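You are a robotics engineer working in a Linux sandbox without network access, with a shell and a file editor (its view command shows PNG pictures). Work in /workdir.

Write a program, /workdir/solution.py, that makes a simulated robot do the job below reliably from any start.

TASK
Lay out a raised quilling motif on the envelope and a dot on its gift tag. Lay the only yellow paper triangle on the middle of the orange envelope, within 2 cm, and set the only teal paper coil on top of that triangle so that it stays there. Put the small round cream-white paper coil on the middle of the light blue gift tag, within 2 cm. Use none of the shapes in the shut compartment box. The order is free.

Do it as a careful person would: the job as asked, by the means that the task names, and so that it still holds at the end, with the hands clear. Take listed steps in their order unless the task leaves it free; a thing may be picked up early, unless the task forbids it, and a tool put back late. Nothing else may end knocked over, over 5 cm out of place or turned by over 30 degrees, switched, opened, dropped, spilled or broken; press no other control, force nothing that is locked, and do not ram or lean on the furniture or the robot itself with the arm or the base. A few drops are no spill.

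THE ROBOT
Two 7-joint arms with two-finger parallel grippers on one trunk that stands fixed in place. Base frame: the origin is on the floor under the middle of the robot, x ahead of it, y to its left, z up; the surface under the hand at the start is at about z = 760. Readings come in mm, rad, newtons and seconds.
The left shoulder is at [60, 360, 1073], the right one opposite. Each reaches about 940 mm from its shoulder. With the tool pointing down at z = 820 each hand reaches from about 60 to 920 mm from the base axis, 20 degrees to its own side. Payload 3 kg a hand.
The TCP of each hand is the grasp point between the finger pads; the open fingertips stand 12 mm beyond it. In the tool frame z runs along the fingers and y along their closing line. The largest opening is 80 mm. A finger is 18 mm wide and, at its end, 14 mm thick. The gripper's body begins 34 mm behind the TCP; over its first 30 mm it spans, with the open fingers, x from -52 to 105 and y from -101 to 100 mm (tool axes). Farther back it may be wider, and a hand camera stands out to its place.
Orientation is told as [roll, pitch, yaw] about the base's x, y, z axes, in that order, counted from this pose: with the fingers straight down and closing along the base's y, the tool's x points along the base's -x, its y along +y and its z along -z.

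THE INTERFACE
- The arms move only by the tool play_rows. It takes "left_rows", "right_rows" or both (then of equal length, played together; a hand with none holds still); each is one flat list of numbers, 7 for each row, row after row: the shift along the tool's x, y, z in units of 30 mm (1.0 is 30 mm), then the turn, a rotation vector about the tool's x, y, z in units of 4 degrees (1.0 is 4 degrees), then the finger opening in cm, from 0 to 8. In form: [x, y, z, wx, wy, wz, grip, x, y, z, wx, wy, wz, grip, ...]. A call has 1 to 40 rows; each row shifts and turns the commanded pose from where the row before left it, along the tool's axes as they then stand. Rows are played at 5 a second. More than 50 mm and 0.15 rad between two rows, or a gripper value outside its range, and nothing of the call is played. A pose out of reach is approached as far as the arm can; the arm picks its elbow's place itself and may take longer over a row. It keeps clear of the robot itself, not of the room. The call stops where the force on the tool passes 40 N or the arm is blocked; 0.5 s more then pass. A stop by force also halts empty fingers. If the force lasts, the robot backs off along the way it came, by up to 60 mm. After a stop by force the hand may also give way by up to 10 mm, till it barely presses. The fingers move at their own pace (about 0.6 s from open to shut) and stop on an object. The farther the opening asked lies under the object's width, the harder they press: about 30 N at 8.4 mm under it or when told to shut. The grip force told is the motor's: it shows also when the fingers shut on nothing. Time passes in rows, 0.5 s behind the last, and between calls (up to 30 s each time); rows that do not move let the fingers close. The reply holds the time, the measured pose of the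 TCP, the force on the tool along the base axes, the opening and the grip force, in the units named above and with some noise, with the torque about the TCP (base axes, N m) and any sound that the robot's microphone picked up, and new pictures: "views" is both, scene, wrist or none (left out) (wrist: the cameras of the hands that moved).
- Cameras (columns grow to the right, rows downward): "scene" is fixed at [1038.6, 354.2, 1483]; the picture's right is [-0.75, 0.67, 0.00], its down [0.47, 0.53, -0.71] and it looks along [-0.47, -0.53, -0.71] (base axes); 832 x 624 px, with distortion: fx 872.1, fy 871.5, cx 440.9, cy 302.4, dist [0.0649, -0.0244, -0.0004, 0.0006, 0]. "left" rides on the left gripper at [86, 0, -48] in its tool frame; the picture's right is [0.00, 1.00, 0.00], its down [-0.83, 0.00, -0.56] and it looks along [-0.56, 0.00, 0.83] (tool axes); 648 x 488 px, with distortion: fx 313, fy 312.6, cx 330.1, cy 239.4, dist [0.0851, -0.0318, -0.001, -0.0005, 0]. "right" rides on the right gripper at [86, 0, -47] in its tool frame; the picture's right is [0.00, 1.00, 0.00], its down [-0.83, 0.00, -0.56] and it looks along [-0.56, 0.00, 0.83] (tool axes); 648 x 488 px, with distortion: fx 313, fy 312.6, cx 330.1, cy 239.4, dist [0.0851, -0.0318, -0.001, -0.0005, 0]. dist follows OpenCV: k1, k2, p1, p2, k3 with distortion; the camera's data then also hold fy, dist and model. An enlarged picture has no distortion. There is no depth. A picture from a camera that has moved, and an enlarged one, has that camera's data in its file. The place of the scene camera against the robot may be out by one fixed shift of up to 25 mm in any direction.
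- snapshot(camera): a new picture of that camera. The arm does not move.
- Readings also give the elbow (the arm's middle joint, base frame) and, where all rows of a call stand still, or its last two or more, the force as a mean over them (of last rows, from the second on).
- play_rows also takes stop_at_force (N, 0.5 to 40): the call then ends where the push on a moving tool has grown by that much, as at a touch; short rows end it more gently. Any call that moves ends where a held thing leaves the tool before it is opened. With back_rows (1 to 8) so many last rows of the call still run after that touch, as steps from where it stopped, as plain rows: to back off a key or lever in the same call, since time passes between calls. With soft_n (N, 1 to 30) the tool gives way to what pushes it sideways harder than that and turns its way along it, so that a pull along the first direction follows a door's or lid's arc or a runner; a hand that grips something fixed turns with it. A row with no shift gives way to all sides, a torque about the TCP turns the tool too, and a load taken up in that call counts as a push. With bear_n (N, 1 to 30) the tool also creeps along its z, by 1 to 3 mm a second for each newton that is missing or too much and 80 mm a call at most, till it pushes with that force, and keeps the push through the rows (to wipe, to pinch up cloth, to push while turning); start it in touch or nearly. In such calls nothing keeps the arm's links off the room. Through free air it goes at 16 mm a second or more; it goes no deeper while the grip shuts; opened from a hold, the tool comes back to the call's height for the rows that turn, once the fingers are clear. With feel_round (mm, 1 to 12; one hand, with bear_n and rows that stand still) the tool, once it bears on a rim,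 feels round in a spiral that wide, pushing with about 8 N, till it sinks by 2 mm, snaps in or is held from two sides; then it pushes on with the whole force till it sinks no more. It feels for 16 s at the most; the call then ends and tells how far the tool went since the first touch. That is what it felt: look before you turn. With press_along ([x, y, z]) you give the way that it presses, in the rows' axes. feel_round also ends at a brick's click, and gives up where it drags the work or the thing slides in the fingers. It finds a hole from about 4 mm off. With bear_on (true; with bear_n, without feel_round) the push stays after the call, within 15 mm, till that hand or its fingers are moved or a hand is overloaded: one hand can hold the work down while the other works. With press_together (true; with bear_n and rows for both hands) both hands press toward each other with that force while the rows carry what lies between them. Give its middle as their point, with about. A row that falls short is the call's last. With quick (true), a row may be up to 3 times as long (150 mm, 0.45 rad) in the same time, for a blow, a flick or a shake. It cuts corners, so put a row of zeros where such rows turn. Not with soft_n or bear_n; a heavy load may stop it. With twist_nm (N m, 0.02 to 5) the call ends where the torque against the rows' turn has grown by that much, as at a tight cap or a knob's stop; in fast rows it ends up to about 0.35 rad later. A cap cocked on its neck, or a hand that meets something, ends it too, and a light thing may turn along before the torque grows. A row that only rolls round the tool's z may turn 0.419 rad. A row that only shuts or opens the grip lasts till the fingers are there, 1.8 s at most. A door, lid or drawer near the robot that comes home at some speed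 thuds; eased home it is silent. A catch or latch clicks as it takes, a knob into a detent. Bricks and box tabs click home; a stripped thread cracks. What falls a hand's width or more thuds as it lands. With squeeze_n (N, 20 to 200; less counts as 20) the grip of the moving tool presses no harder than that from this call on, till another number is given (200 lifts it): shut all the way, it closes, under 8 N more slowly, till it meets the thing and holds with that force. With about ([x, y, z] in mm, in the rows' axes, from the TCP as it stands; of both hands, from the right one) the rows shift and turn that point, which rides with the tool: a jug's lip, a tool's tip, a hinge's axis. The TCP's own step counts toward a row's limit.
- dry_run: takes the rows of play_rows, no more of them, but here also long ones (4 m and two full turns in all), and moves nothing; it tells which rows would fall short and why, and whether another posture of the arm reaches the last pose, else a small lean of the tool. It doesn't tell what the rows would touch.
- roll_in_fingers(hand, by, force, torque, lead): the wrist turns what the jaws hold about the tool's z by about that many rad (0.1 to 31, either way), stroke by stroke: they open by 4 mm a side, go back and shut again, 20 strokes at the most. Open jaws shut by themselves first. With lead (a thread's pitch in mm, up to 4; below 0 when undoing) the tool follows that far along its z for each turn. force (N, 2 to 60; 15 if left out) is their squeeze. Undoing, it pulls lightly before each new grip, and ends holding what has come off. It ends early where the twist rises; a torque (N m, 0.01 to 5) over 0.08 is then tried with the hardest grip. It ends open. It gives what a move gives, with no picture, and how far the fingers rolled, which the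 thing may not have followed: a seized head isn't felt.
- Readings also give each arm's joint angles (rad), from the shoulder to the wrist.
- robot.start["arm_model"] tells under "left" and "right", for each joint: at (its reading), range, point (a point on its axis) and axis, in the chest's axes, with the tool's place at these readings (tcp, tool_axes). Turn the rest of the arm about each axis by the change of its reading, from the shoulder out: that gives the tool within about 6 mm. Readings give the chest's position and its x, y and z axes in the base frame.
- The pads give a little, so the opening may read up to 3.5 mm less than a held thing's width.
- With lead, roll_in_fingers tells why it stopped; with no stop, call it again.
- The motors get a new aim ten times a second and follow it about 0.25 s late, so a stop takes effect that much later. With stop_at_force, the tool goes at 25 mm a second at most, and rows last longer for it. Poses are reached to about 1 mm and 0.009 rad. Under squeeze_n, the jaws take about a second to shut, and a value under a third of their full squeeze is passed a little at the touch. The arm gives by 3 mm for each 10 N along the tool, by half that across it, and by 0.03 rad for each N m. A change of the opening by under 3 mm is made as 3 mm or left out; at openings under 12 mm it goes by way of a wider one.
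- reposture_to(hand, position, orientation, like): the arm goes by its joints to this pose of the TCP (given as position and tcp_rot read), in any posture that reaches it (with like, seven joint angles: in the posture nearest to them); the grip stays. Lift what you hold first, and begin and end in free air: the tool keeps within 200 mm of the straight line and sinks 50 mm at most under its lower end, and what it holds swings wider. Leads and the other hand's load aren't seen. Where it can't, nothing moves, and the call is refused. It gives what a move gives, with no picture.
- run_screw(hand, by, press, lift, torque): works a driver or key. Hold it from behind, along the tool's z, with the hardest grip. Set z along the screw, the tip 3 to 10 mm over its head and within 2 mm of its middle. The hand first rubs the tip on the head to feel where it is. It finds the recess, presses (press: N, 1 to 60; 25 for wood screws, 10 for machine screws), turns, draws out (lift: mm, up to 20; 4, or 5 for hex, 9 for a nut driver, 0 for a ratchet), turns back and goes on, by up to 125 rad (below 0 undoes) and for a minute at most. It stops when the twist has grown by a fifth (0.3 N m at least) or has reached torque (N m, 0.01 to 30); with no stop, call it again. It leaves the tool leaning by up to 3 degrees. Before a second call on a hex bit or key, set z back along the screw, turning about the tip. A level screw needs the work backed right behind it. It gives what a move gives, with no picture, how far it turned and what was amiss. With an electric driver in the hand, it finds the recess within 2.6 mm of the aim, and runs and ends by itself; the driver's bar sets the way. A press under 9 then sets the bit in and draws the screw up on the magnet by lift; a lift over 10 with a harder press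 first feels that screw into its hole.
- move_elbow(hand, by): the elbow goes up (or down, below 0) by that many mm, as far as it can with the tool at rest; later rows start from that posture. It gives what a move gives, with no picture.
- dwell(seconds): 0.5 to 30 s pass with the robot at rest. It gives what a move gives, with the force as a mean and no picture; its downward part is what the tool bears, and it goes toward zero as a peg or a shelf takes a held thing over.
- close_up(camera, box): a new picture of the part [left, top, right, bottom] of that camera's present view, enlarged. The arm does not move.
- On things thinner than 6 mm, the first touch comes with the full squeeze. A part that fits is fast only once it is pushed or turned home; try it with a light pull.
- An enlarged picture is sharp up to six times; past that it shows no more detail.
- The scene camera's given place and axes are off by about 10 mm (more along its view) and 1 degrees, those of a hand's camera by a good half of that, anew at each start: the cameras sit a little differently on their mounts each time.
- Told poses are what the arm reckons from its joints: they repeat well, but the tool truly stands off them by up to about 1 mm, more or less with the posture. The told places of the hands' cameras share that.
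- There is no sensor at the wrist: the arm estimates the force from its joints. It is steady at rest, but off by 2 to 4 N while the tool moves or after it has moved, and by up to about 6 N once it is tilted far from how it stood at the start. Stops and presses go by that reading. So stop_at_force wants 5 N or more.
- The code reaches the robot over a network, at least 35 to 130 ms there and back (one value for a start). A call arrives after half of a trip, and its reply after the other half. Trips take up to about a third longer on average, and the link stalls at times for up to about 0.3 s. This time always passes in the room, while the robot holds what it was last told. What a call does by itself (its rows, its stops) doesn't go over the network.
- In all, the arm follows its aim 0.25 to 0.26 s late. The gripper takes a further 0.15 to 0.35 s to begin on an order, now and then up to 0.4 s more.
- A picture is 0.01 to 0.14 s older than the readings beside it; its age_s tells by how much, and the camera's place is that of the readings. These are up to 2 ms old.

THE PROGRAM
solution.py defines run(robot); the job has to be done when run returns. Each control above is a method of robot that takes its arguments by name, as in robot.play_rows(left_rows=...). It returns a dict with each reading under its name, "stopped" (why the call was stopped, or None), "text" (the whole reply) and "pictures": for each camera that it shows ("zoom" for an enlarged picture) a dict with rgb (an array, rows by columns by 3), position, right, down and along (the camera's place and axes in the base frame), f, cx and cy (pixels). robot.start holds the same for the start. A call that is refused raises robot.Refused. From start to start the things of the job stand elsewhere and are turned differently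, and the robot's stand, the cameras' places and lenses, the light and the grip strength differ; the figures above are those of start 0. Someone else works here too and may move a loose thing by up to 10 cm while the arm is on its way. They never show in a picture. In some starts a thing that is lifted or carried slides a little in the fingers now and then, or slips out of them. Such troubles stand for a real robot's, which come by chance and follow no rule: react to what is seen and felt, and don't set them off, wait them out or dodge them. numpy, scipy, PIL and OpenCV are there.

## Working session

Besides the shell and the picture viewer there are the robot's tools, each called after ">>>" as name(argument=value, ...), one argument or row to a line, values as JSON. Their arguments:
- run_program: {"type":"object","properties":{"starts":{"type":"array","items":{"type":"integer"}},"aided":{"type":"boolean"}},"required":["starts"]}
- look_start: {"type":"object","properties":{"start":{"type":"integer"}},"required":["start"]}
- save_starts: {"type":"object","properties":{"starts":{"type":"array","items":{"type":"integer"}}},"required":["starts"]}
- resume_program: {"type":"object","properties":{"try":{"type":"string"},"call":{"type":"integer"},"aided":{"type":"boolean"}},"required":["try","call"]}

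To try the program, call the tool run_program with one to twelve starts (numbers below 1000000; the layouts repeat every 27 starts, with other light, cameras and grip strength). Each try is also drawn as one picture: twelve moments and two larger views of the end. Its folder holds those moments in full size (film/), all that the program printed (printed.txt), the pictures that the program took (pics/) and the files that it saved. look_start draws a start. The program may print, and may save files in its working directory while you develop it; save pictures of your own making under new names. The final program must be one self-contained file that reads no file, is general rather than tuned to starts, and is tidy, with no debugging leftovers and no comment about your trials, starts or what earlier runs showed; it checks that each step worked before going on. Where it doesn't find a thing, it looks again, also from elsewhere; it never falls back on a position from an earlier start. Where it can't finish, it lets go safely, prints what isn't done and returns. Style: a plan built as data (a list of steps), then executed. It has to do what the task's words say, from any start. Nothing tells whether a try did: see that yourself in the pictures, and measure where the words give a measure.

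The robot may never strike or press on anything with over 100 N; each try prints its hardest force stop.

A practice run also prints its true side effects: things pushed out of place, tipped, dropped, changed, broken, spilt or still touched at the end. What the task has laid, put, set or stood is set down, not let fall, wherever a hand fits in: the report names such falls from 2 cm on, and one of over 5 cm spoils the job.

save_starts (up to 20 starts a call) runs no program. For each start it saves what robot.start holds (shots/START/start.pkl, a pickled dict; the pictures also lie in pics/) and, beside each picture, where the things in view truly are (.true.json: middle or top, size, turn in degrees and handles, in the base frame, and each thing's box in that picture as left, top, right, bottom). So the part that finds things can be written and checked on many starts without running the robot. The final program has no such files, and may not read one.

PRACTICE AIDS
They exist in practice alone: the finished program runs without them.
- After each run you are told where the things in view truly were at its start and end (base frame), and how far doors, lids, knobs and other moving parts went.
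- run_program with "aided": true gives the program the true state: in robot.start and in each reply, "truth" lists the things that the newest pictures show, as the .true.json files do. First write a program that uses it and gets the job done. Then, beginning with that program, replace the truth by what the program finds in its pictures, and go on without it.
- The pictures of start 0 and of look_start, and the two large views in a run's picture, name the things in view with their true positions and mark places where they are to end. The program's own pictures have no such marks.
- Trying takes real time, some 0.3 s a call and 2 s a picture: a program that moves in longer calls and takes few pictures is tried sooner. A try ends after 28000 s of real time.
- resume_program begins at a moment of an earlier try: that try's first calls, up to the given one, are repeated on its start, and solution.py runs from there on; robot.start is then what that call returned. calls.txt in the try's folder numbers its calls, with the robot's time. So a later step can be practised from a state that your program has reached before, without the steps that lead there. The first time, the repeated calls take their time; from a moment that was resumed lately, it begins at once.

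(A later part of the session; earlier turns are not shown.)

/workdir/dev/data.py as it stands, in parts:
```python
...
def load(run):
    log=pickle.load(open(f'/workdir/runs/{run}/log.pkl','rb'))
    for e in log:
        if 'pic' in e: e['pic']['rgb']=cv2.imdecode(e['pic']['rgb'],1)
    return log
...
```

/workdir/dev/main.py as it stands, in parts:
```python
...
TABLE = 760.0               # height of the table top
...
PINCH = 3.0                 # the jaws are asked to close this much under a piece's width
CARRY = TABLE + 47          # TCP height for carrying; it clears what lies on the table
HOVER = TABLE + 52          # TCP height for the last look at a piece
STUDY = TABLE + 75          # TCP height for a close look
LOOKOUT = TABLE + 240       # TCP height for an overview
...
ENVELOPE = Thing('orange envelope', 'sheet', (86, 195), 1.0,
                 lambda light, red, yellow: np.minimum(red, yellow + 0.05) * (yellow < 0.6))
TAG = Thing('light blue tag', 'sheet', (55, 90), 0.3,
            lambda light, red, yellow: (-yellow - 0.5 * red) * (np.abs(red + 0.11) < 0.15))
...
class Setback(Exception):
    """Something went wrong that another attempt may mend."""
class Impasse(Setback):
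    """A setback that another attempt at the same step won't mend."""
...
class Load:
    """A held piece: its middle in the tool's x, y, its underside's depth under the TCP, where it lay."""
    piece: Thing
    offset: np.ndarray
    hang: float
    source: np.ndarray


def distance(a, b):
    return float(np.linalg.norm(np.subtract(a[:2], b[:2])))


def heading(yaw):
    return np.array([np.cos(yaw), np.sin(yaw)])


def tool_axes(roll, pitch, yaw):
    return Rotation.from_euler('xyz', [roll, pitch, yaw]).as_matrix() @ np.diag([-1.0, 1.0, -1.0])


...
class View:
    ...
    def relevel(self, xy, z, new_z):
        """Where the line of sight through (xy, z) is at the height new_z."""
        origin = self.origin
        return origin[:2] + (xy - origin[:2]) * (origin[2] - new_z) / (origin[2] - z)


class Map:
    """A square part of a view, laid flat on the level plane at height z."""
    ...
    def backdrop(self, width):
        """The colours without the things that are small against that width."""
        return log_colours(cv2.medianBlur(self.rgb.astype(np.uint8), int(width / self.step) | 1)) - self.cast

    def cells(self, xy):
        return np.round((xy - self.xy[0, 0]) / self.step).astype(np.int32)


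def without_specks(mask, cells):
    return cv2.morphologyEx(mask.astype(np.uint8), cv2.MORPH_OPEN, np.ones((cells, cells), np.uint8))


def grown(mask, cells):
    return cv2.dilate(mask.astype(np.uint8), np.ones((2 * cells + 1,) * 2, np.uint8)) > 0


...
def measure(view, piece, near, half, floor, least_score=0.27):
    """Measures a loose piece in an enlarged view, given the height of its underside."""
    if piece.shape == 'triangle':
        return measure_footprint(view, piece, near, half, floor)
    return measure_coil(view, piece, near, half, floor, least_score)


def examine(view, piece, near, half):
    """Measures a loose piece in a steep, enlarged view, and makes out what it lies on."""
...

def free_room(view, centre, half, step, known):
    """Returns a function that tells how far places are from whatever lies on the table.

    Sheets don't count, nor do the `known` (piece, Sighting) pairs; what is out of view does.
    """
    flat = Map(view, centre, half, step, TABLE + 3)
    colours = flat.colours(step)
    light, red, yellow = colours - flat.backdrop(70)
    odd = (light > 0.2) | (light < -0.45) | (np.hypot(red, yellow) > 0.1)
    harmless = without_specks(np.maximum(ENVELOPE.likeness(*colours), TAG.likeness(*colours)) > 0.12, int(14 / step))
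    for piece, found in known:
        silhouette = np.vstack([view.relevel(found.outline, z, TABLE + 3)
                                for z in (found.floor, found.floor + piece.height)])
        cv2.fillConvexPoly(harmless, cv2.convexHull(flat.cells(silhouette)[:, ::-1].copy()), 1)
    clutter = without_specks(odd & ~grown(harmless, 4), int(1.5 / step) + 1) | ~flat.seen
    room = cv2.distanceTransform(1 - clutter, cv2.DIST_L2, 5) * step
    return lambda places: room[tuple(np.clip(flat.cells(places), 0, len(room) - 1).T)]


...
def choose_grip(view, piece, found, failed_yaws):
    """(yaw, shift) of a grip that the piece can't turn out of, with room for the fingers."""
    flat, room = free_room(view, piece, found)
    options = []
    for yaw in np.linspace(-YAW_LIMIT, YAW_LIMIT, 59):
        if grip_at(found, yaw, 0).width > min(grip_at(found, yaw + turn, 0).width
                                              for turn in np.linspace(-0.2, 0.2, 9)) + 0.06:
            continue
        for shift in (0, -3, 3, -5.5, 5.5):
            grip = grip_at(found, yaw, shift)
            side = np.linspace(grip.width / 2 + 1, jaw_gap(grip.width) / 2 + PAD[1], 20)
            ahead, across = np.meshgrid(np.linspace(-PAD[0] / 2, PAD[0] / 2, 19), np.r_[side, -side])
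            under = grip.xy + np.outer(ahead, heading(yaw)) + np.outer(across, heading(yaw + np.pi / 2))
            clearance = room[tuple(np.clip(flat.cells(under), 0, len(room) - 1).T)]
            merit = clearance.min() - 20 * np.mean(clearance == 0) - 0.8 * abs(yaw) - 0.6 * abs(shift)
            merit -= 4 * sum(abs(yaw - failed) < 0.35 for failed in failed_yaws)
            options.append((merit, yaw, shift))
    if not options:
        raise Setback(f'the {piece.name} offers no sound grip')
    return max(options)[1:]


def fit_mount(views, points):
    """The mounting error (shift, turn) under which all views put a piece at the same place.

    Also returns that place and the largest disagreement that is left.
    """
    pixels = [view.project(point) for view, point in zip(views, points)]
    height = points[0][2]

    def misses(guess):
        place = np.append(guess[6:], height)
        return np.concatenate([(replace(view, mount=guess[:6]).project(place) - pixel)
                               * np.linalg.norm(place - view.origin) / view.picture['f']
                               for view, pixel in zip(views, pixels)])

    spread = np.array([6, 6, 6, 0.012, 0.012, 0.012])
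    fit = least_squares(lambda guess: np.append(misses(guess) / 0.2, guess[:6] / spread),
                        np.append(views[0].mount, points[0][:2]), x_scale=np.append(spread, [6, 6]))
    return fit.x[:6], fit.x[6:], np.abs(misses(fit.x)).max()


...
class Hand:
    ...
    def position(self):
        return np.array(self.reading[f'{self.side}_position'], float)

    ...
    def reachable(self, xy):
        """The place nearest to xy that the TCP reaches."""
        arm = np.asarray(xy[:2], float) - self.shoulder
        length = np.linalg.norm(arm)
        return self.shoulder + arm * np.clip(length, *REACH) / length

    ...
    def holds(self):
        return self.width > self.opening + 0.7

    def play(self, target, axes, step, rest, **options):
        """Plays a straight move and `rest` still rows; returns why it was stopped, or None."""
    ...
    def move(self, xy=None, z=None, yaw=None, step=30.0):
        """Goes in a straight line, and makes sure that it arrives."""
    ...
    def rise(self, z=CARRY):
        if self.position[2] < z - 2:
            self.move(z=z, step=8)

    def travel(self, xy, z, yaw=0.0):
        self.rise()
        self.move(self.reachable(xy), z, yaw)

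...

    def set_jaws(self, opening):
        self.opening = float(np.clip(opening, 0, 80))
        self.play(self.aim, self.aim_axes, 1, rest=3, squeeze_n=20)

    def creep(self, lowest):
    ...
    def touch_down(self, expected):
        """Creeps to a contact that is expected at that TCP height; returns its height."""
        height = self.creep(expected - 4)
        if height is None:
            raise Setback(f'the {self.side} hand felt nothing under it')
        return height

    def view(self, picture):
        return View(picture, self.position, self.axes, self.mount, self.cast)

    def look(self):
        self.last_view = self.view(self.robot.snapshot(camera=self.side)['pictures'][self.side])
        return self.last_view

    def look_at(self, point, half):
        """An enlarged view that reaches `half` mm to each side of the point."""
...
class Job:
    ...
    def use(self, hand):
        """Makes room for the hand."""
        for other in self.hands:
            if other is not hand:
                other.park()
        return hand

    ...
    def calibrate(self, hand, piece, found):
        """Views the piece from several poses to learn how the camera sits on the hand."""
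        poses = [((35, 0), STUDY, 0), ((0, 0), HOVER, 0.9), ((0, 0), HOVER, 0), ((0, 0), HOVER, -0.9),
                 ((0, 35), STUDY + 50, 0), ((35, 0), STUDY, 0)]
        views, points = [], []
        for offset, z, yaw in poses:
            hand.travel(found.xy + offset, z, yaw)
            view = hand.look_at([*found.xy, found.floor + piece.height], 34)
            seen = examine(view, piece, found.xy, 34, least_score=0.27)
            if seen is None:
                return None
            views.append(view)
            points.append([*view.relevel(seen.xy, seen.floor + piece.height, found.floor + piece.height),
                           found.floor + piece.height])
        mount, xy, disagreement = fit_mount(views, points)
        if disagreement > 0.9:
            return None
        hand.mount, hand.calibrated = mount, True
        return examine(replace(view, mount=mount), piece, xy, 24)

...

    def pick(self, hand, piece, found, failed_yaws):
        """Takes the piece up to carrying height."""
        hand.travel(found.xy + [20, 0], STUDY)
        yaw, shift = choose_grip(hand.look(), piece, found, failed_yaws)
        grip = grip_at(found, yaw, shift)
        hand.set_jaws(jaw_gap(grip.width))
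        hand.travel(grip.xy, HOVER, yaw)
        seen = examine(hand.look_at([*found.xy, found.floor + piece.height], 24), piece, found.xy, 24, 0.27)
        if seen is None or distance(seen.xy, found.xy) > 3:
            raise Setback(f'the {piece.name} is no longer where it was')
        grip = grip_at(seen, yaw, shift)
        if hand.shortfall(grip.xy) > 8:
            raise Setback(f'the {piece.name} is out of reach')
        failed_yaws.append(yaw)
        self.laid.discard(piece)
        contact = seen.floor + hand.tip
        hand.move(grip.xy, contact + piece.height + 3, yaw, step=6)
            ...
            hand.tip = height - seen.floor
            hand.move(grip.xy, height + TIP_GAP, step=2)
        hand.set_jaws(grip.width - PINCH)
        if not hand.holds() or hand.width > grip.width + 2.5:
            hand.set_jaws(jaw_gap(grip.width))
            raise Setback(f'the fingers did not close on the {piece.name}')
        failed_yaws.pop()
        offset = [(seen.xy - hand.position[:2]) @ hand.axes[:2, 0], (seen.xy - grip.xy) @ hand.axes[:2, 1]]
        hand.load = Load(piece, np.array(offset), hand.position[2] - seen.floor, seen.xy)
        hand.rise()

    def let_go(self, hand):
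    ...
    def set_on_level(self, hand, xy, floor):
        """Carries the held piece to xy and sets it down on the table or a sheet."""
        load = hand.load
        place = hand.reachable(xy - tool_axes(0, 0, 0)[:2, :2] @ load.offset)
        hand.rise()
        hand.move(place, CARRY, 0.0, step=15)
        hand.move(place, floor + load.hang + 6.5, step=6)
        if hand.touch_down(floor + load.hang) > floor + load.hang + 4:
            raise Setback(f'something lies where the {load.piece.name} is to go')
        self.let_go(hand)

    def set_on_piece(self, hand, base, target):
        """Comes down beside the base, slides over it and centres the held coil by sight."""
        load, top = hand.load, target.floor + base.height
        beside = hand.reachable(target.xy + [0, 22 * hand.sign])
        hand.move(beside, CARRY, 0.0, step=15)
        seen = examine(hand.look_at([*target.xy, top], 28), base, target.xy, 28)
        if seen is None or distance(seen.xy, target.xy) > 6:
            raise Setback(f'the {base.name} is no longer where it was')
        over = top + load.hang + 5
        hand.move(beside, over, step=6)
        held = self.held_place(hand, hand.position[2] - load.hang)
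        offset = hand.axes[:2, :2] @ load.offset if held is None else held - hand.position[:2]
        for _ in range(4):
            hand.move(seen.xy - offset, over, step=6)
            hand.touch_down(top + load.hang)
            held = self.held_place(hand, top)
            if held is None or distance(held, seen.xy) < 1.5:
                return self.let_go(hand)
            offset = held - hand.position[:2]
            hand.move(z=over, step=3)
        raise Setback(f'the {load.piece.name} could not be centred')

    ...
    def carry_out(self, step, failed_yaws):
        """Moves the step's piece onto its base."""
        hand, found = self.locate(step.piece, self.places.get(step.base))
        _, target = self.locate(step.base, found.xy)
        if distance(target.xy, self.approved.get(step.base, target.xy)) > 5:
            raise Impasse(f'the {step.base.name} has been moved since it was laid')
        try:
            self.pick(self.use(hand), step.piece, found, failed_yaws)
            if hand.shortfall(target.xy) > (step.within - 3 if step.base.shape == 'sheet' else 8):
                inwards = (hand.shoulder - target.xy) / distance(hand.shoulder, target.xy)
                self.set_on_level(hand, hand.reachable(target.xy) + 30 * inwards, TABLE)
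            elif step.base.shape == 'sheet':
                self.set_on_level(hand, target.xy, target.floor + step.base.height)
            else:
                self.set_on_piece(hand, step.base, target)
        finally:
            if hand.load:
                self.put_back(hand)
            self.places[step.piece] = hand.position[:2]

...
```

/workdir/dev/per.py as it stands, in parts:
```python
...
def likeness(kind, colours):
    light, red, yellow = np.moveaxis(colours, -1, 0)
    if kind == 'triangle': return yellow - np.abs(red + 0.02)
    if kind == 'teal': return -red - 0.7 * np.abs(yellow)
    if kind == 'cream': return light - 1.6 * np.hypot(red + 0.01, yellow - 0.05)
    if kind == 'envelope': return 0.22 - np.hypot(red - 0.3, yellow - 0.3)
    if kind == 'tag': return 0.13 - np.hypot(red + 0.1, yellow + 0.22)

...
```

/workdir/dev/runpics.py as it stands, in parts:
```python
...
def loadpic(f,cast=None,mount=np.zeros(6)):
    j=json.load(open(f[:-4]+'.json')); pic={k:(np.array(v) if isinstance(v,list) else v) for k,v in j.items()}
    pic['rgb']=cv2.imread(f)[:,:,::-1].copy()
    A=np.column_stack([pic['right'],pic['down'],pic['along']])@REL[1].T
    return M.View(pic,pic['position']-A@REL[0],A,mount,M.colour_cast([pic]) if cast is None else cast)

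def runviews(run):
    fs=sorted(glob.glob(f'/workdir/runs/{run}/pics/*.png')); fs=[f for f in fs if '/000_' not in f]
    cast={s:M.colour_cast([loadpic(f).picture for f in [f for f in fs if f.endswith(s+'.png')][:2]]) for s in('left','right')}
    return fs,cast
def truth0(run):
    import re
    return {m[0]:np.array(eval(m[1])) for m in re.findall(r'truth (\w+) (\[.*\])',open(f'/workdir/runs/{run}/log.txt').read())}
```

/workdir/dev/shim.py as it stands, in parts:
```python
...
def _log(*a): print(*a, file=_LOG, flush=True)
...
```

```bash
cd /workdir && cat dev/shim.py && echo ------- && cat dev/e8.py && echo ------- && cat dev/runpics.py && echo ------ && cat dev/v9.py && echo ----- && cat dev/v10.py && echo ---- && cat dev/sum.py && ls dev
```

```text
# ---- dev shim
import functools, traceback
_LOG = open('log.txt', 'w'); _T = {'T': None}; _N = ['tri', 'env', 'teal', 'cream', 'tag']
np.set_printoptions(precision=1, suppress=True, linewidth=200)
def _log(*a): print(*a, file=_LOG, flush=True)
def _s(v):
    if isinstance(v, Thing): return v.name
    if isinstance(v, Hand): return v.side
    if isinstance(v, Sighting): return f'S({v.xy},{v.floor})'
    if isinstance(v, View): return 'view'
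    if isinstance(v, Step): return v.piece.name
    if isinstance(v, Job): return ''
    if isinstance(v, (tuple, list)): return '[' + ' '.join(_s(x) for x in v) + ']'
    if isinstance(v, float): return f'{v:.2f}'
    return str(v)
class _Robot:
    def __init__(s, r): s.r = r; s.start = r.start; s.Refused = r.Refused; s.n = 0; s.pics = 0; s.note(r.start)
    def note(s, o):
        T = o.get('truth')
        if T:
            for n, a, b in zip(_N, _T['T'] or T, T):
                if _T['T'] is None: _log('   truth', n, b['centre'], b['yaw'])
                elif np.linalg.norm(np.subtract(a['centre'], b['centre'])) > 1.5 or abs(a['tilt'] - b['tilt']) > 3:
                    _log('      *', n, a['centre'], '->', b['centre'], 'yaw', b['yaw'], 'tilt', b['tilt'])
            _T['T'] = T[:5]
    def __getattr__(s, name):
        def call(**k):
            o = getattr(s.r, name)(**k); s.n += 1
            side = k.get('camera') or ('left' if 'left_rows' in k else 'right')
            if 'camera' in k: _log(f'    #{s.n} {name} {side}')
            else: _log(f'    #{s.n} {side}', np.array(o[side + '_position']), 'yaw %.2f' % o[side + '_tcp_rot'][2], 'w', o[side + '_gripper_width'], o[side + '_gripper_force'], 'F', np.array(o[side + '_ft_force']), str(o['stopped'] or '')[:75].replace('the force on the tool','F'), 't', o['t'])
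            s.note(o); return o
        return call
def _wrap(f):
    @functools.wraps(f)
    def g(*a, **k):
        try: r = f(*a, **k)
        except Exception as e:
            _log(f.__name__, _s(a), 'RAISED', repr(e)); raise
        _log(f.__name__, _s(a), '=>', _s(r)); return r
    return g
for _n in ('examine', 'choose_grip', 'fit_mount', 'rough_places'): globals()[_n] = _wrap(globals()[_n])
for _n in ('locate', 'pick', 'held_place', 'fault', 'carry_out'): setattr(Job, _n, _wrap(getattr(Job, _n)))
_run = run
def run(robot):
    r = _Robot(robot)
    try: _run(r)
    finally: print('calls', r.n); _LOG.flush()
-------

# ---- stress: first put pieces in awkward places, then run a fresh job
_CASES = {
 (614,137): [(TEAL,(-100,-45),1),(CREAM,(-114,-88),1),(TRIANGLE,(-50,143),1)],     # 0: by bottle / pink
 (611,122): [(CREAM,(10,50),1),(TEAL,(708,-179),0),(TRIANGLE,(-43,60),1)],        # 3: on sheets, astride an edge
 (554,99):  [(CREAM,(342,-260),0),(TEAL,(342,20),0),(TRIANGLE,(345,280),0)],      # 6: near the robot
 (591,129): [(CREAM,(500,120),0),(TRIANGLE,(560,-200),0),(TEAL,(640,-170),0)],    # 8: other side
 (458,144): [(TEAL,(-16,0),1),(TRIANGLE,(500,60),0),(CREAM,(514,60),0)],          # 9: teal by the goal, cream by the triangle
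 (420,168): [(TEAL,(0,0),1),(CREAM,(600,-250),0)],                                # 10: teal on the goal
}
def run(robot):
    r = _Robot(robot)
    c = robot.start['truth'][0]['centre']; env = np.array(robot.start['truth'][1]['centre'][:2])
    case = min(_CASES.items(), key=lambda kv: distance(kv[0], c))[1]
    job = Job(r); job.survey()
    for piece, xy, rel in case:
        xy = np.array(xy) + env * rel
        for _ in range(3):
            try:
                hand, found = job.locate(piece, xy); job.pick(job.use(hand), piece, found, [])
                job.set_on_level(hand, xy, TABLE); break
            except Setback as e:
                print('setup:', e); job.places[piece] = hand.position[:2]
    for h in job.hands: h.park(); h.set_jaws(80)
    r.start = {**job.hands[0].reading, **job.hands[1].reading}
    _log('======== real job'); print('setup calls', r.n)
    try: _run(r)
    finally: print('calls', r.n)
-------
import json,glob,cv2,numpy as np,pickle,importlib,sys
import main as M
np.set_printoptions(precision=2,suppress=True,linewidth=200)
CAM={'left':np.array([86,0,-48.]),'right':np.array([86,0,-47.])}
_s=pickle.load(open('/workdir/shots/0/start.pkl','rb'))
def _rel(side):
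    p=_s['pictures'][side]; A=M.tool_axes(*_s[side+'_tcp_rot'])
    return A.T@(p['position']-np.array(_s[side+'_position'])),A.T@np.column_stack([p['right'],p['down'],p['along']])
REL=_rel('left')
def loadpic(f,cast=None,mount=np.zeros(6)):
    j=json.load(open(f[:-4]+'.json')); pic={k:(np.array(v) if isinstance(v,list) else v) for k,v in j.items()}
    pic['rgb']=cv2.imread(f)[:,:,::-1].copy()
    A=np.column_stack([pic['right'],pic['down'],pic['along']])@REL[1].T
    return M.View(pic,pic['position']-A@REL[0],A,mount,M.colour_cast([pic]) if cast is None else cast)

def runviews(run):
    fs=sorted(glob.glob(f'/workdir/runs/{run}/pics/*.png')); fs=[f for f in fs if '/000_' not in f]
    cast={s:M.colour_cast([loadpic(f).picture for f in [f for f in fs if f.endswith(s+'.png')][:2]]) for s in('left','right')}
    return fs,cast
def truth0(run):
    import re
    return {m[0]:np.array(eval(m[1])) for m in re.findall(r'truth (\w+) (\[.*\])',open(f'/workdir/runs/{run}/log.txt').read())}
------
from runpics import *
import paths,os
def clutter(view,centre,half,step):
    flat=M.Map(view,centre,half,step,M.TABLE+5)
    colours=flat.colours(step)
    k=int(35/step)*2+1
    back=M.log_colours(cv2.medianBlur(flat.rgb.astype(np.uint8),k))-flat.cast
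    l,r,y=colours-back
    on_sheet=M.without_specks(np.maximum(M.ENVELOPE.likeness(*colours),M.TAG.likeness(*colours))>0.12,int(7/step)*2+1)
    odd=(l>0.2)|(l<-0.45)|(np.hypot(r,y)>0.1)
    c=M.without_specks(odd&~M.grown(on_sheet,int(3/step))&flat.seen,2)
    return flat,c,on_sheet
if __name__=='__main__':
    runs=[os.path.basename(d) for d in sorted(glob.glob('../runs/01[134]_*'))][int(sys.argv[1]):][:12]
    ims=[]
    for run in runs:
        fs,cast=runviews(run); T=truth0(run); f=[f for f in fs if f.endswith('right.png')][1]
        v=loadpic(f,cast['right']); flat,c,sh=clutter(v,T['env'][:2]+[-60,-140],210,1.5)
        im=np.clip(flat.rgb*120/np.median(flat.rgb),0,255).astype(np.uint8)[:,:,::-1].copy(); im[~flat.seen]//=2
        cs,_=cv2.findContours(c,cv2.RETR_LIST,cv2.CHAIN_APPROX_NONE); cv2.drawContours(im,cs,-1,(0,0,255),1)
        ims.append(cv2.resize(im[50:],None,fx=1.25,fy=1.25))
    cv2.imwrite('/tmp/a.png',np.vstack([np.hstack(ims[i:i+4]) for i in range(0,12,4)]))
-----
from runpics import *
import re,os
def calls(run):
    """picture files in call order"""
    fs,cast=runviews(run); L=open(f'/workdir/runs/{run}/log.txt').read().splitlines()
    out=[];i=-1;mount={'left':np.zeros(6),'right':np.zeros(6)};side=None
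    for l in L:
        m=re.match(r'\s+#\d+ (snapshot|close_up) (\w+)',l)
        if m: i+=1; side=m[2]
        elif l.startswith('choose_grip'): out.append((fs[i],side,l))
    return out,cast
ims=[]
for run,idx in (('015_start135',(0,1,3,4)),('015_start138',(3,5,6)),('015_start141',(3,4)),('015_start144',(2,)),('015_start145',(-1,)),('014_start131',(2,)),('014_start132',(0,3)),('011_start5',(3,)),('013_start119',(3,)),('013_start111',(2,)),('011_start7',(0,))):
    C,cast=calls(run)
    for k in idx:
        f,side,l=C[min(k,len(C)-1)]; v=loadpic(f,cast[side]); xy=np.array([float(t) for t in re.search(r'S\(\[(.*?)\]',l)[1].split()])
        room=M.free_room(v,xy,48,0.5,[]); flat=M.Map(v,xy,48,0.5,763.)
        r=room(flat.xy.reshape(-1,2)).reshape(flat.xy.shape[:2])
        im=np.clip(flat.rgb*120/np.median(flat.rgb),0,255).astype(np.uint8)[:,:,::-1].copy()
        cs,_=cv2.findContours((r==0).astype(np.uint8),cv2.RETR_LIST,cv2.CHAIN_APPROX_NONE); cv2.drawContours(im,cs,-1,(0,0,255),1)
        ims.append(im)
while len(ims)%6: ims.append(ims[0]*0)
cv2.imwrite('/tmp/a.png',np.vstack([np.hstack(ims[i:i+6]) for i in range(0,len(ims),6)]))
----
import sys,glob,re,numpy as np
for d in sorted(glob.glob(f'/workdir/runs/{sys.argv[1]}_start*'),key=lambda s:int(s.split('start')[1])):
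    try: L=open(d+'/log.txt').read().splitlines()
    except: print(d,'nolog'); continue
    fits=[re.findall(r'([\d.]+)\]$',l)[0] for l in L if l.startswith('fit_mount') and '=>' in l]
    held=[l.split('=>')[1].strip() for l in L if l.startswith('held_place') and '=>' in l]
    pics=sum('close_up' in l or 'snapshot' in l for l in L)
    print(d.split('/')[-1],'fits',fits,'held',len(held),held.count('None'),'pics',pics,'examNone',sum(l.startswith('examine') and l.endswith('None') for l in L),'grips',[l.split('=>')[1].strip() for l in L if l.startswith('choose_grip') and '=>' in l])
allpics.py
bench.py
bench2.py
bench3.py
data.py
e1.py
e2.py
e3.py
e4.py
e5.py
e6.py
e7.py
e8.py
grips.py
lib0.py
m1.png
m2.png
m3.png
main.py
mont.py
paths.py
per.py
res.pkl
runpics.py
shim.py
stats.py
sum.py
summ.py
summ2.py
t1.png
t2.png
tile.py
v1.py
v10.py
v2.py
v3.py
v4.py
v5.py
v6.py
v7.py
v8.py
v9.py
```

```bash
cd /workdir && cp dev/main.py dev/main_midedit.py && python3 - <<'EOF'
import re
s=open('dev/main.py').read()
def rep(a,b,n=1):
    global s
    assert s.count(a)==n,(a,s.count(a))
    s=s.replace(a,b)

rep("""CARRY = TABLE + 47          # TCP height for carrying; it clears what lies on the table
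""","""SKIM = TABLE + 10           # height of a carried piece's underside where the way is free
BERTH = 35.0                # the way counts as free this far from anything that lies about
CLEAR = TABLE + 47          # TCP height at which the fingers clear what lies on the table
""")
s=s.replace('CARRY','CLEAR')

rep('''    """A held piece: its middle in the tool's x, y, its underside's depth under the TCP, where it lay."""
    piece: Thing
    offset: np.ndarray
    hang: float
    source: np.ndarray
''','''    """A held piece."""
    piece: Thing
    offset: np.ndarray      # of its middle, along the tool's x and y
    hang: float             # depth of its underside under the TCP
    source: np.ndarray      # where it lay
    room: Callable          # tells the free room along its way
''')

rep('''    flat, room = free_room(view, piece, found)
''','''    room = free_room(view, found.xy, 48, 0.5, [(piece, found)])
''')
rep('''            clearance = room[tuple(np.clip(flat.cells(under), 0, len(room) - 1).T)]
''','''            clearance = np.minimum(room(under), 9)
''')

rep('''def fit_mount(views, points):''','''def choose_route(room, start, end):
    """Legs (goal, is the way to it free) of the straight or bent route that passes the least clutter."""
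    aside = heading(np.arctan2(*(end - start)[::-1]) + np.pi / 2)
    routes = []
    for bend in (0, -25, 25, -50, 50):
        corner = (start + end) / 2 + bend * aside
        legs, cost = [], abs(bend) / 4
        for first, last in ((start, corner), (corner, end)):
            points = np.linspace(first, last, int(distance(first, last) / 8) + 2)
            roomy = room(points) > BERTH
            free = roomy[:-1] & roomy[1:]
            changes = np.append(free[:-1] != free[1:], True)
            legs += zip(points[1:][changes], free[changes])
            cost += distance(first, last) * np.mean(~free)
        routes.append((cost, legs))
    return min(routes, key=lambda route: route[0])[1]


def fit_mount(views, points):''')

rep('''    def set_jaws(self, opening):
        self.opening = float(np.clip(opening, 0, 80))
        self.play(self.aim, self.aim_axes, 1, rest=3, squeeze_n=20)
''','''    def carry(self, xy):
        """Takes the held piece to xy, close above the table wherever the way is free."""
        for goal, free in choose_route(self.load.room, self.aim[:2], self.reachable(xy)):
            height = SKIM + self.load.hang if free else CLEAR
            if abs(self.aim[2] - height) > 1.5:
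                self.move(z=height, step=6)
            self.move(self.reachable(goal), height, 0.0, step=15)

    def set_jaws(self, opening):
        """Waits till the fingers have that opening or press on something."""
        self.opening = float(np.clip(opening, 0, 80))
        for _ in range(3):
            self.play(self.aim, self.aim_axes, 1, rest=3, squeeze_n=20)
            pressing = self.holds() and self.reading[f'{self.side}_gripper_force'] > 2
            if pressing or abs(self.width - self.opening) < 1.5:
                return
''')

rep('''            seen = examine(view, piece, found.xy, 34, least_score=0.27)
            if seen is None:
                return None
            views.append(view)
            points.append([*view.relevel(seen.xy, seen.floor + piece.height, found.floor + piece.height),
                           found.floor + piece.height])
''','''            seen = measure(view, piece, found.xy, 34, found.floor)
            if seen is None:
                return None
            views.append(view)
            points.append([*seen.xy, found.floor + piece.height])
''')

rep('''    def pick(self, hand, piece, found, failed_yaws):
        """Takes the piece up to carrying height."""
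''','''    def scout(self, hand, start, end, known):
        """Looks over the way that a piece is to take; returns the free room there."""
        middle = (start + end) / 2
        hand.travel(middle - [40, 0], LOOKOUT)
        return free_room(hand.look(), middle, distance(start, end) / 2 + 110, 1.5, known)

    def pick(self, hand, piece, found, room, failed_yaws):
        """Pinches the piece where it lies."""
''')
rep('''        seen = examine(hand.look_at([*found.xy, found.floor + piece.height], 24), piece, found.xy, 24, 0.27)
''','''        view = hand.look_at([*found.xy, found.floor + piece.height], 24)
        seen = measure(view, piece, found.xy, 24, found.floor)
''')
rep('''hand.position[2] - seen.floor, seen.xy)
        hand.rise()
''','''hand.position[2] - seen.floor, seen.xy, room)
''')
rep('''        place = hand.reachable(xy - tool_axes(0, 0, 0)[:2, :2] @ load.offset)
        hand.rise()
        hand.move(place, CLEAR, 0.0, step=15)
        hand.move(place, floor + load.hang + 6.5, step=6)
        if hand.touch_down(floor + load.hang) > floor + load.hang + 4:
            raise Setback(''','''        hand.carry(xy - tool_axes(0, 0, 0)[:2, :2] @ load.offset)
        hand.move(z=floor + load.hang + 6.5, step=6)
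        if hand.touch_down(floor + load.hang) > floor + load.hang + 4:
            raise Impasse(''')
rep('''        beside = hand.reachable(target.xy + [0, 22 * hand.sign])
        hand.move(beside, CLEAR, 0.0, step=15)
        seen = examine(hand.look_at([*target.xy, top], 28), base, target.xy, 28)
        if seen is None or distance(seen.xy, target.xy) > 6:
            raise Setback(f'the {base.name} is no longer where it was')
        over = top + load.hang + 5
        hand.move(beside, over, step=6)
''','''        over = top + load.hang + 5
        hand.carry(target.xy + [0, 34 * hand.sign])
        hand.move(z=over, step=6)
        seen = measure(hand.look_at([*target.xy, top], 28), base, target.xy, 28, target.floor)
        if seen is None or distance(seen.xy, target.xy) > 6:
            raise Setback(f'the {base.name} is no longer where it was')
''')
rep('''        try:
            self.pick(self.use(hand), step.piece, found, failed_yaws)
''','''        known = [(step.piece, found)] + [(step.base, target)] * (step.base.shape != 'sheet')
        room = self.scout(self.use(hand), found.xy, hand.reachable(target.xy), known)
        try:
            self.pick(hand, step.piece, found, room, failed_yaws)
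''')
open('dev/main.py','w').write(s)
EOF
cat > dev/v11.py <<'EOF'
from runpics import *
import re,os
def draw(v,xy,half,step,known=()):
    room=M.free_room(v,xy,half,step,list(known)); flat=M.Map(v,xy,half,step,763.)
    r=room(flat.xy.reshape(-1,2)).reshape(flat.xy.shape[:2])
    im=np.clip(flat.rgb*120/np.median(flat.rgb),0,255).astype(np.uint8)[:,:,::-1].copy()
    cs,_=cv2.findContours((r==0).astype(np.uint8),cv2.RETR_LIST,cv2.CHAIN_APPROX_NONE); cv2.drawContours(im,cs,-1,(0,0,255),1)
    return im
if __name__=='__main__':
    runs=[os.path.basename(d) for d in sorted(glob.glob('../runs/01[134]_*'))][int(sys.argv[1]):][:12]
    ims=[]
    for run in runs:
        fs,cast=runviews(run); T=truth0(run); f=[f for f in fs if f.endswith('right.png')][int(sys.argv[2])]
        v=loadpic(f,cast['right'])
        ims.append(cv2.resize(draw(v,T['env'][:2]+[-60,-140],210,1.5)[50:],None,fx=1.25,fy=1.25))
    cv2.imwrite('/tmp/a.png',np.vstack([np.hstack(ims[i:i+4]) for i in range(0,12,4)]))
EOF
python3 - <<'EOF'
s=open('/workdir/dev/main.py').read()
a=s.index("    flat = Map(view, centre, half, step, TABLE + 3)\n"); b=s.index("    room = cv2.distanceTransform")
s=s[:a]+'''    flat = Map(view, centre, half, step, TABLE + 3)
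    colours = flat.colours(step)
    light, red, yellow = colours - flat.backdrop(70)
    tinted = (np.hypot(red, yellow) > 0.1) & (np.hypot(*colours[1:]) > 0.12)
    odd = tinted | (light > 0.2) | (light < -0.6)
    on_sheet = np.maximum(ENVELOPE.likeness(*colours), TAG.likeness(*colours)) > 0.12
    harmless = without_specks(on_sheet, int(14 / step))
    for piece, found in known:
        silhouette = np.vstack([view.relevel(found.outline, z, TABLE + 3)
                                for z in (found.floor, found.floor + piece.height)])
        cv2.fillConvexPoly(harmless, cv2.convexHull(flat.cells(silhouette)[:, ::-1].copy()), 1)
    clutter = without_specks(odd & ~grown(harmless, 2), int(1.5 / step) + 1) | ~flat.seen
'''+s[b:]
open('/workdir/dev/main.py','w').write(s)
EOF
cd dev && python3 v10.py && cp /tmp/a.png /tmp/b.png && python3 v11.py 0 1
```

```text
(no output)
```

View /tmp/b.png

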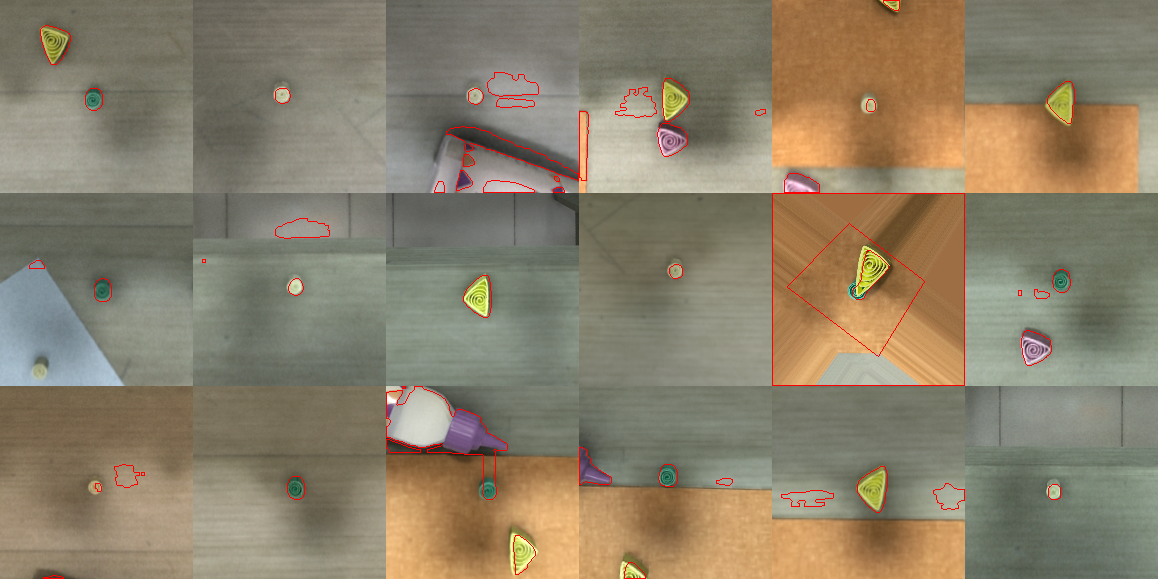

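View /tmp/a.png

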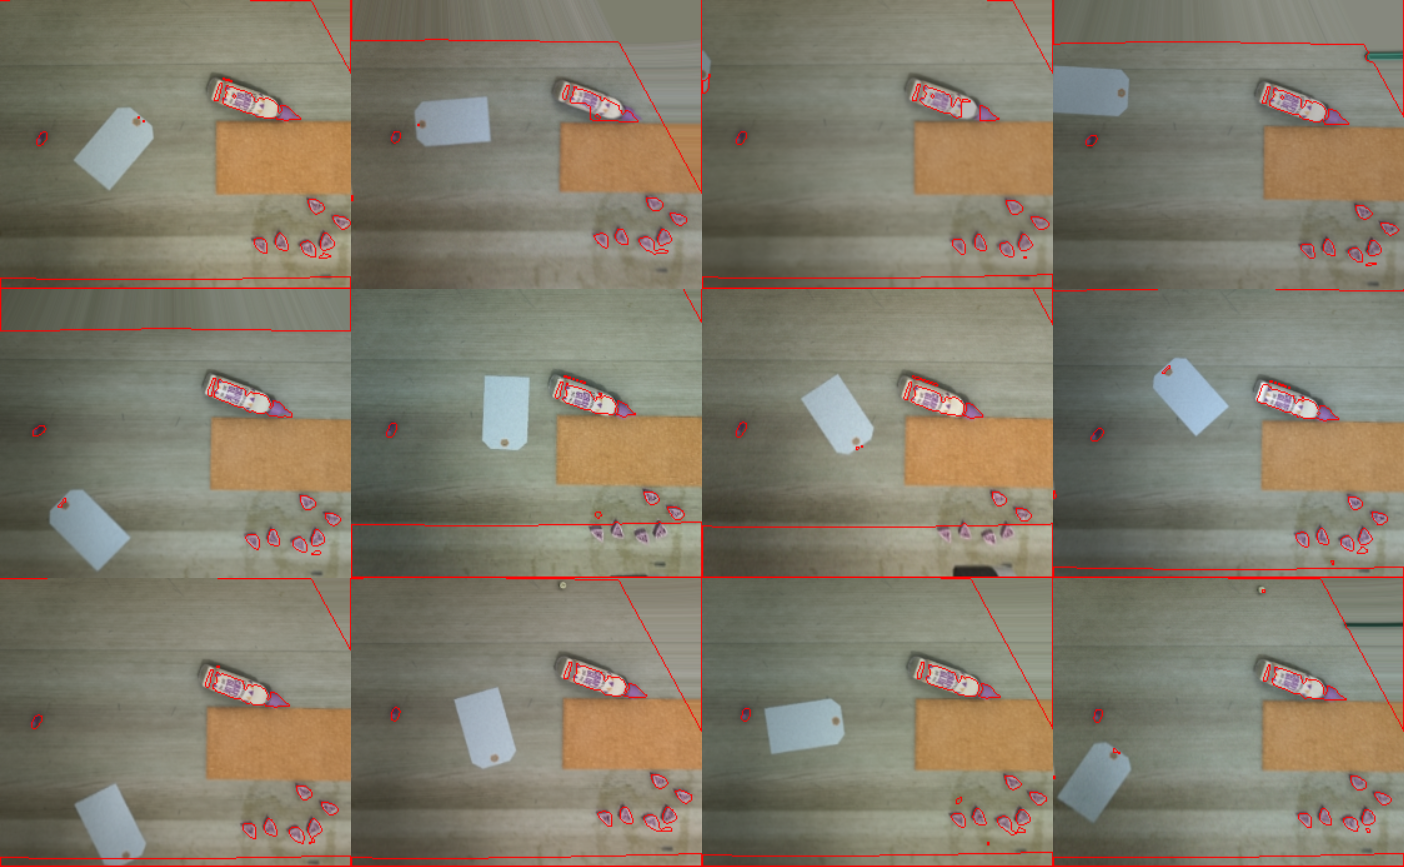

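```bash
cd /workdir && python3 - <<'EOF'
s=open('/workdir/dev/main.py').read()
a=s.index("def free_room("); b=s.index("    room = cv2.distanceTransform")
s=s[:a]+'''def free_room(view, centre, half, known):
    """Returns a function that tells how far places are from whatever lies on the table.

    Sheets don't count, nor do the `known` (piece, Sighting) pairs; what is out of view does.
    From close by, the hand's own shadows call for more slack in lightness.
    """
    step, slack = (0.5, 1.7) if view.tcp[2] < STUDY + 50 else (1.5, 1.0)
    flat = Map(view, centre, half, step, TABLE + 3)
    colours = flat.colours(step)
    light, red, yellow = colours - flat.backdrop(70)
    tinted = (np.hypot(red, yellow) > 0.1) & (np.hypot(*colours[1:]) > 0.12)
    odd = tinted | (light > 0.2 * slack) | (light < -0.4 * slack)
    sheet_hue = np.maximum(ENVELOPE.likeness(*colours), TAG.likeness(*colours)) > 0.12
    harmless = np.uint8(sheet_hue & grown(without_specks(sheet_hue, int(14 / step)), int(12 / step)))
    for piece, found in known:
        silhouette = np.vstack([view.relevel(found.outline, z, TABLE + 3)
                                for z in (found.floor, found.floor + piece.height)])
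        cv2.fillConvexPoly(harmless, cv2.convexHull(flat.cells(silhouette)[:, ::-1].copy()), 1)
    clutter = without_specks(odd & ~grown(harmless, 3), int(1.5 / step) + 1) | ~flat.seen
'''+s[b:]
s=s.replace("free_room(view, found.xy, 48, 0.5, [(piece, found)])","free_room(view, found.xy, 48, [(piece, found)])")
s=s.replace("distance(start, end) / 2 + 110, 1.5, known)","distance(start, end) / 2 + 110, known)")
open('/workdir/dev/main.py','w').write(s)
EOF
cd dev && sed -i 's/M.free_room(v,xy,48,0.5,\[\])/M.free_room(v,xy,48,[])/' v10.py && sed -i 's/M.free_room(v,xy,half,step,list(known))/M.free_room(v,xy,half,list(known))/' v11.py && python3 v10.py && cp /tmp/a.png /tmp/b.png && python3 v11.py 12 1
```

```text
(no output)
```

View /tmp/b.png

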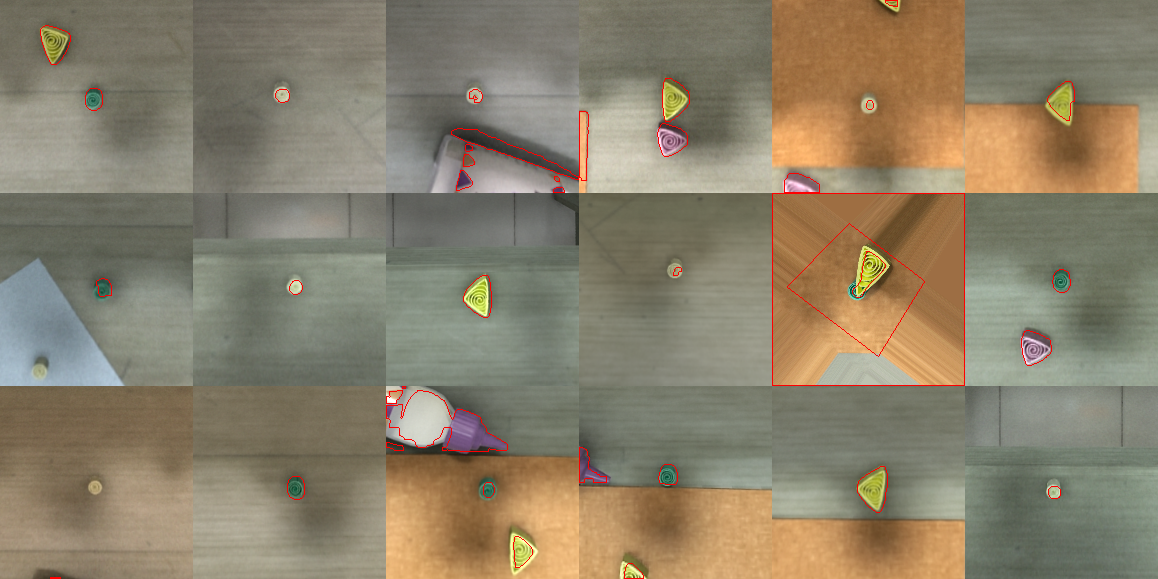

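View /tmp/a.png

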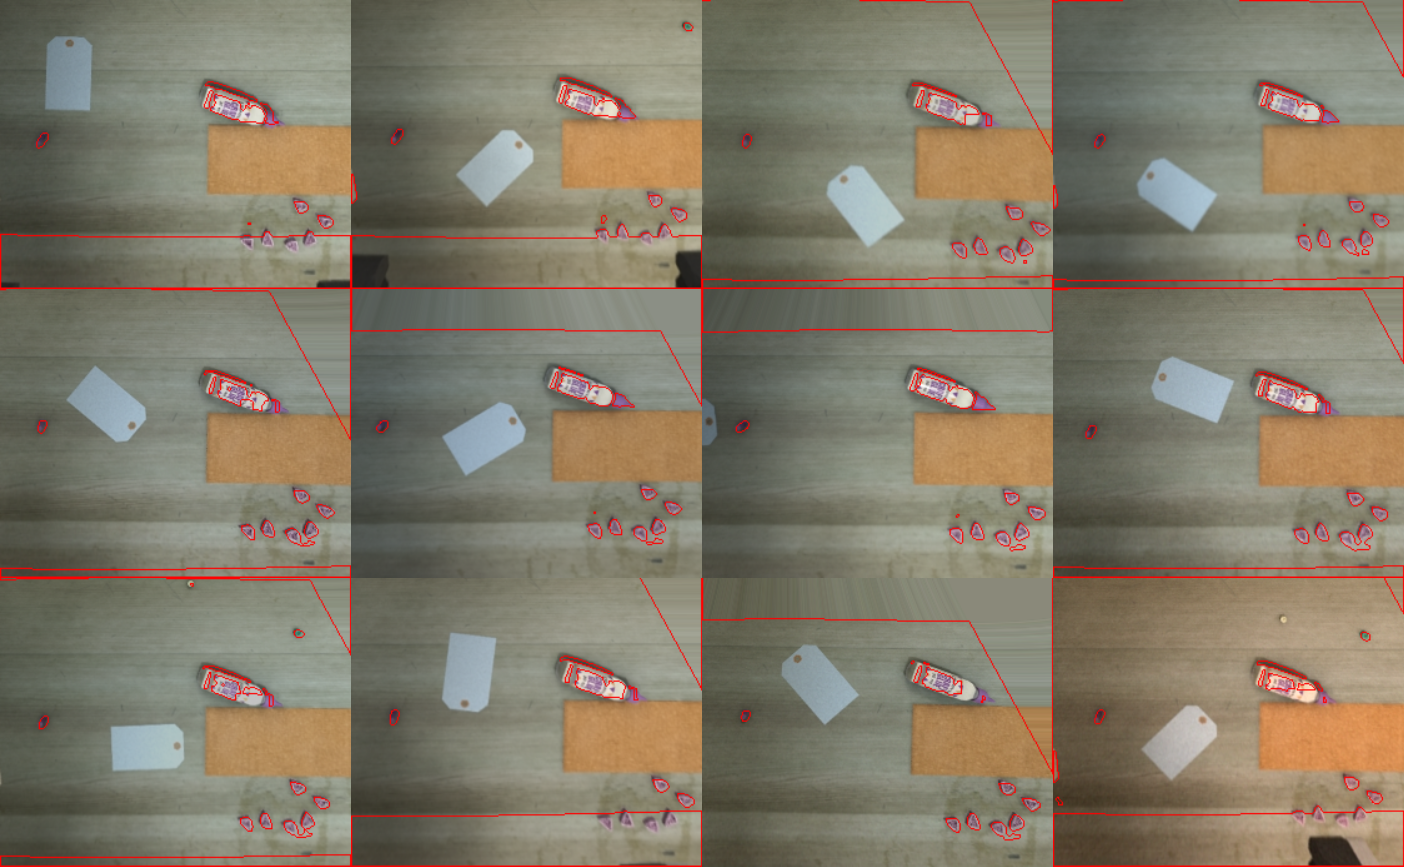

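```bash
cd /workdir && python3 - <<'EOF'
s=open('/workdir/dev/main.py').read()
a=s.index("    sheet_hue = np.maximum("); b=s.index("    for piece, found in known:")
s=s[:a]+'''    harmless = np.zeros(odd.shape, np.uint8)
    for sheet in (ENVELOPE, TAG):
        like = sheet.likeness(*colours) > 0.12
        harmless |= like & grown(without_specks(like, int(20 / step)), int(15 / step))
'''+s[b:]
s=s.replace("odd & ~grown(harmless, 3)","odd & ~grown(harmless, int(1 / step) + 1)")
open('/workdir/dev/main.py','w').write(s)
EOF
cd dev && python3 v10.py && cp /tmp/a.png /tmp/b.png && python3 v11.py 12 1
```

```text
(no output)
```

View /tmp/a.png

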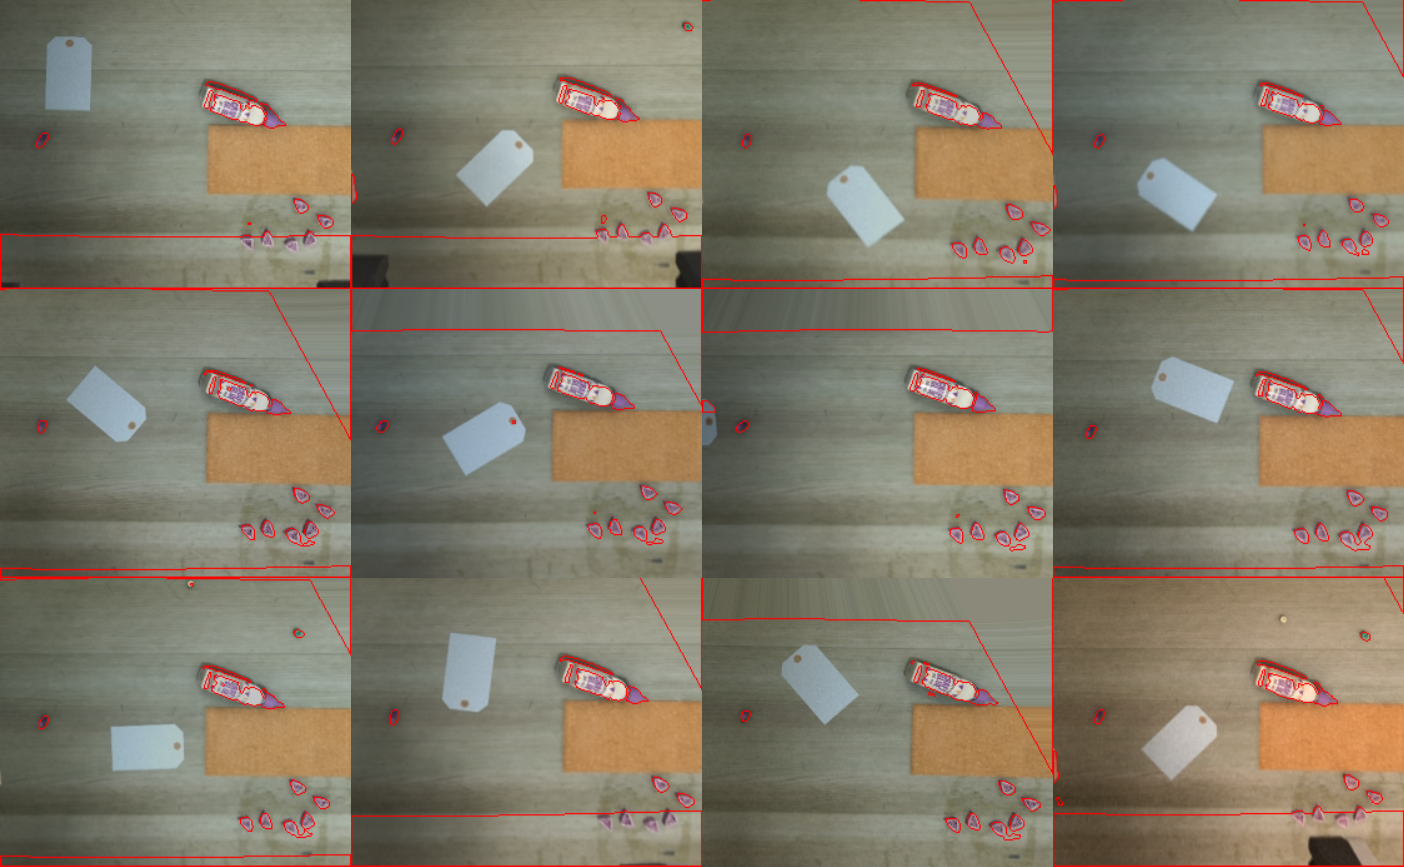

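```bash
cd /workdir && python3 - <<'EOF'
s=open('/workdir/dev/main.py').read()
def rep(a,b,n=1):
    global s
    assert s.count(a)==n,(a,s.count(a))
    s=s.replace(a,b)
rep("BERTH = 35.0 ","BERTH = 38.0 ")
rep('''        cv2.fillConvexPoly(harmless, cv2.convexHull(flat.cells(silhouette)[:, ::-1].copy()), 1)
''','''        hull = cv2.convexHull(flat.cells(silhouette)[:, ::-1].copy())
        harmless |= grown(cv2.fillConvexPoly(np.zeros_like(harmless), hull, 1), 2)
''')
open('/workdir/dev/main.py','w').write(s)
s=open('/workdir/dev/shim.py').read()
rep("for _n in ('examine', 'choose_grip', 'fit_mount', 'rough_places')","""_fr, _cr, _K = free_room, choose_route, {'n': 0}
def free_room(view, centre, half, known):
    room = _fr(view, centre, half, known); _K[id(room)] = (view, centre, half); return room
def choose_route(room, start, end):
    legs = _cr(room, start, end); view, centre, half = _K[id(room)]
    flat = Map(view, centre, half, 1.5, 763.); r = room(flat.xy.reshape(-1, 2)).reshape(flat.xy.shape[:2])
    im = np.clip(flat.rgb * 120 / np.median(flat.rgb), 0, 255).astype(np.uint8)[:, :, ::-1].copy()
    cv2.drawContours(im, cv2.findContours((r == 0).astype(np.uint8), cv2.RETR_LIST, cv2.CHAIN_APPROX_NONE)[0], -1, (0, 0, 255), 1)
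    a = start
    for b, free in legs:
        cv2.line(im, tuple(map(int, flat.cells(a)[::-1])), tuple(map(int, flat.cells(b)[::-1])), (0, 255, 0) if free else (255, 0, 0), 1); a = b
    _K['n'] += 1; cv2.imwrite(f"route{_K['n']}.png", cv2.resize(im, (260, 260), interpolation=cv2.INTER_AREA))
    _log('route', start, [(np.round(g).tolist(), bool(f)) for g, f in legs]); return legs
for _n in ('examine', 'measure', 'choose_grip', 'fit_mount', 'rough_places')""")
rep("    if isinstance(v, Job): return ''\n","    if isinstance(v, Job) or callable(v): return ''\n")
open('/workdir/dev/shim.py','w').write(s)
EOF
cat dev/main.py dev/shim.py > solution.py && python3 -c "import solution" && rm -f log.txt
```

```text
(no output)
```

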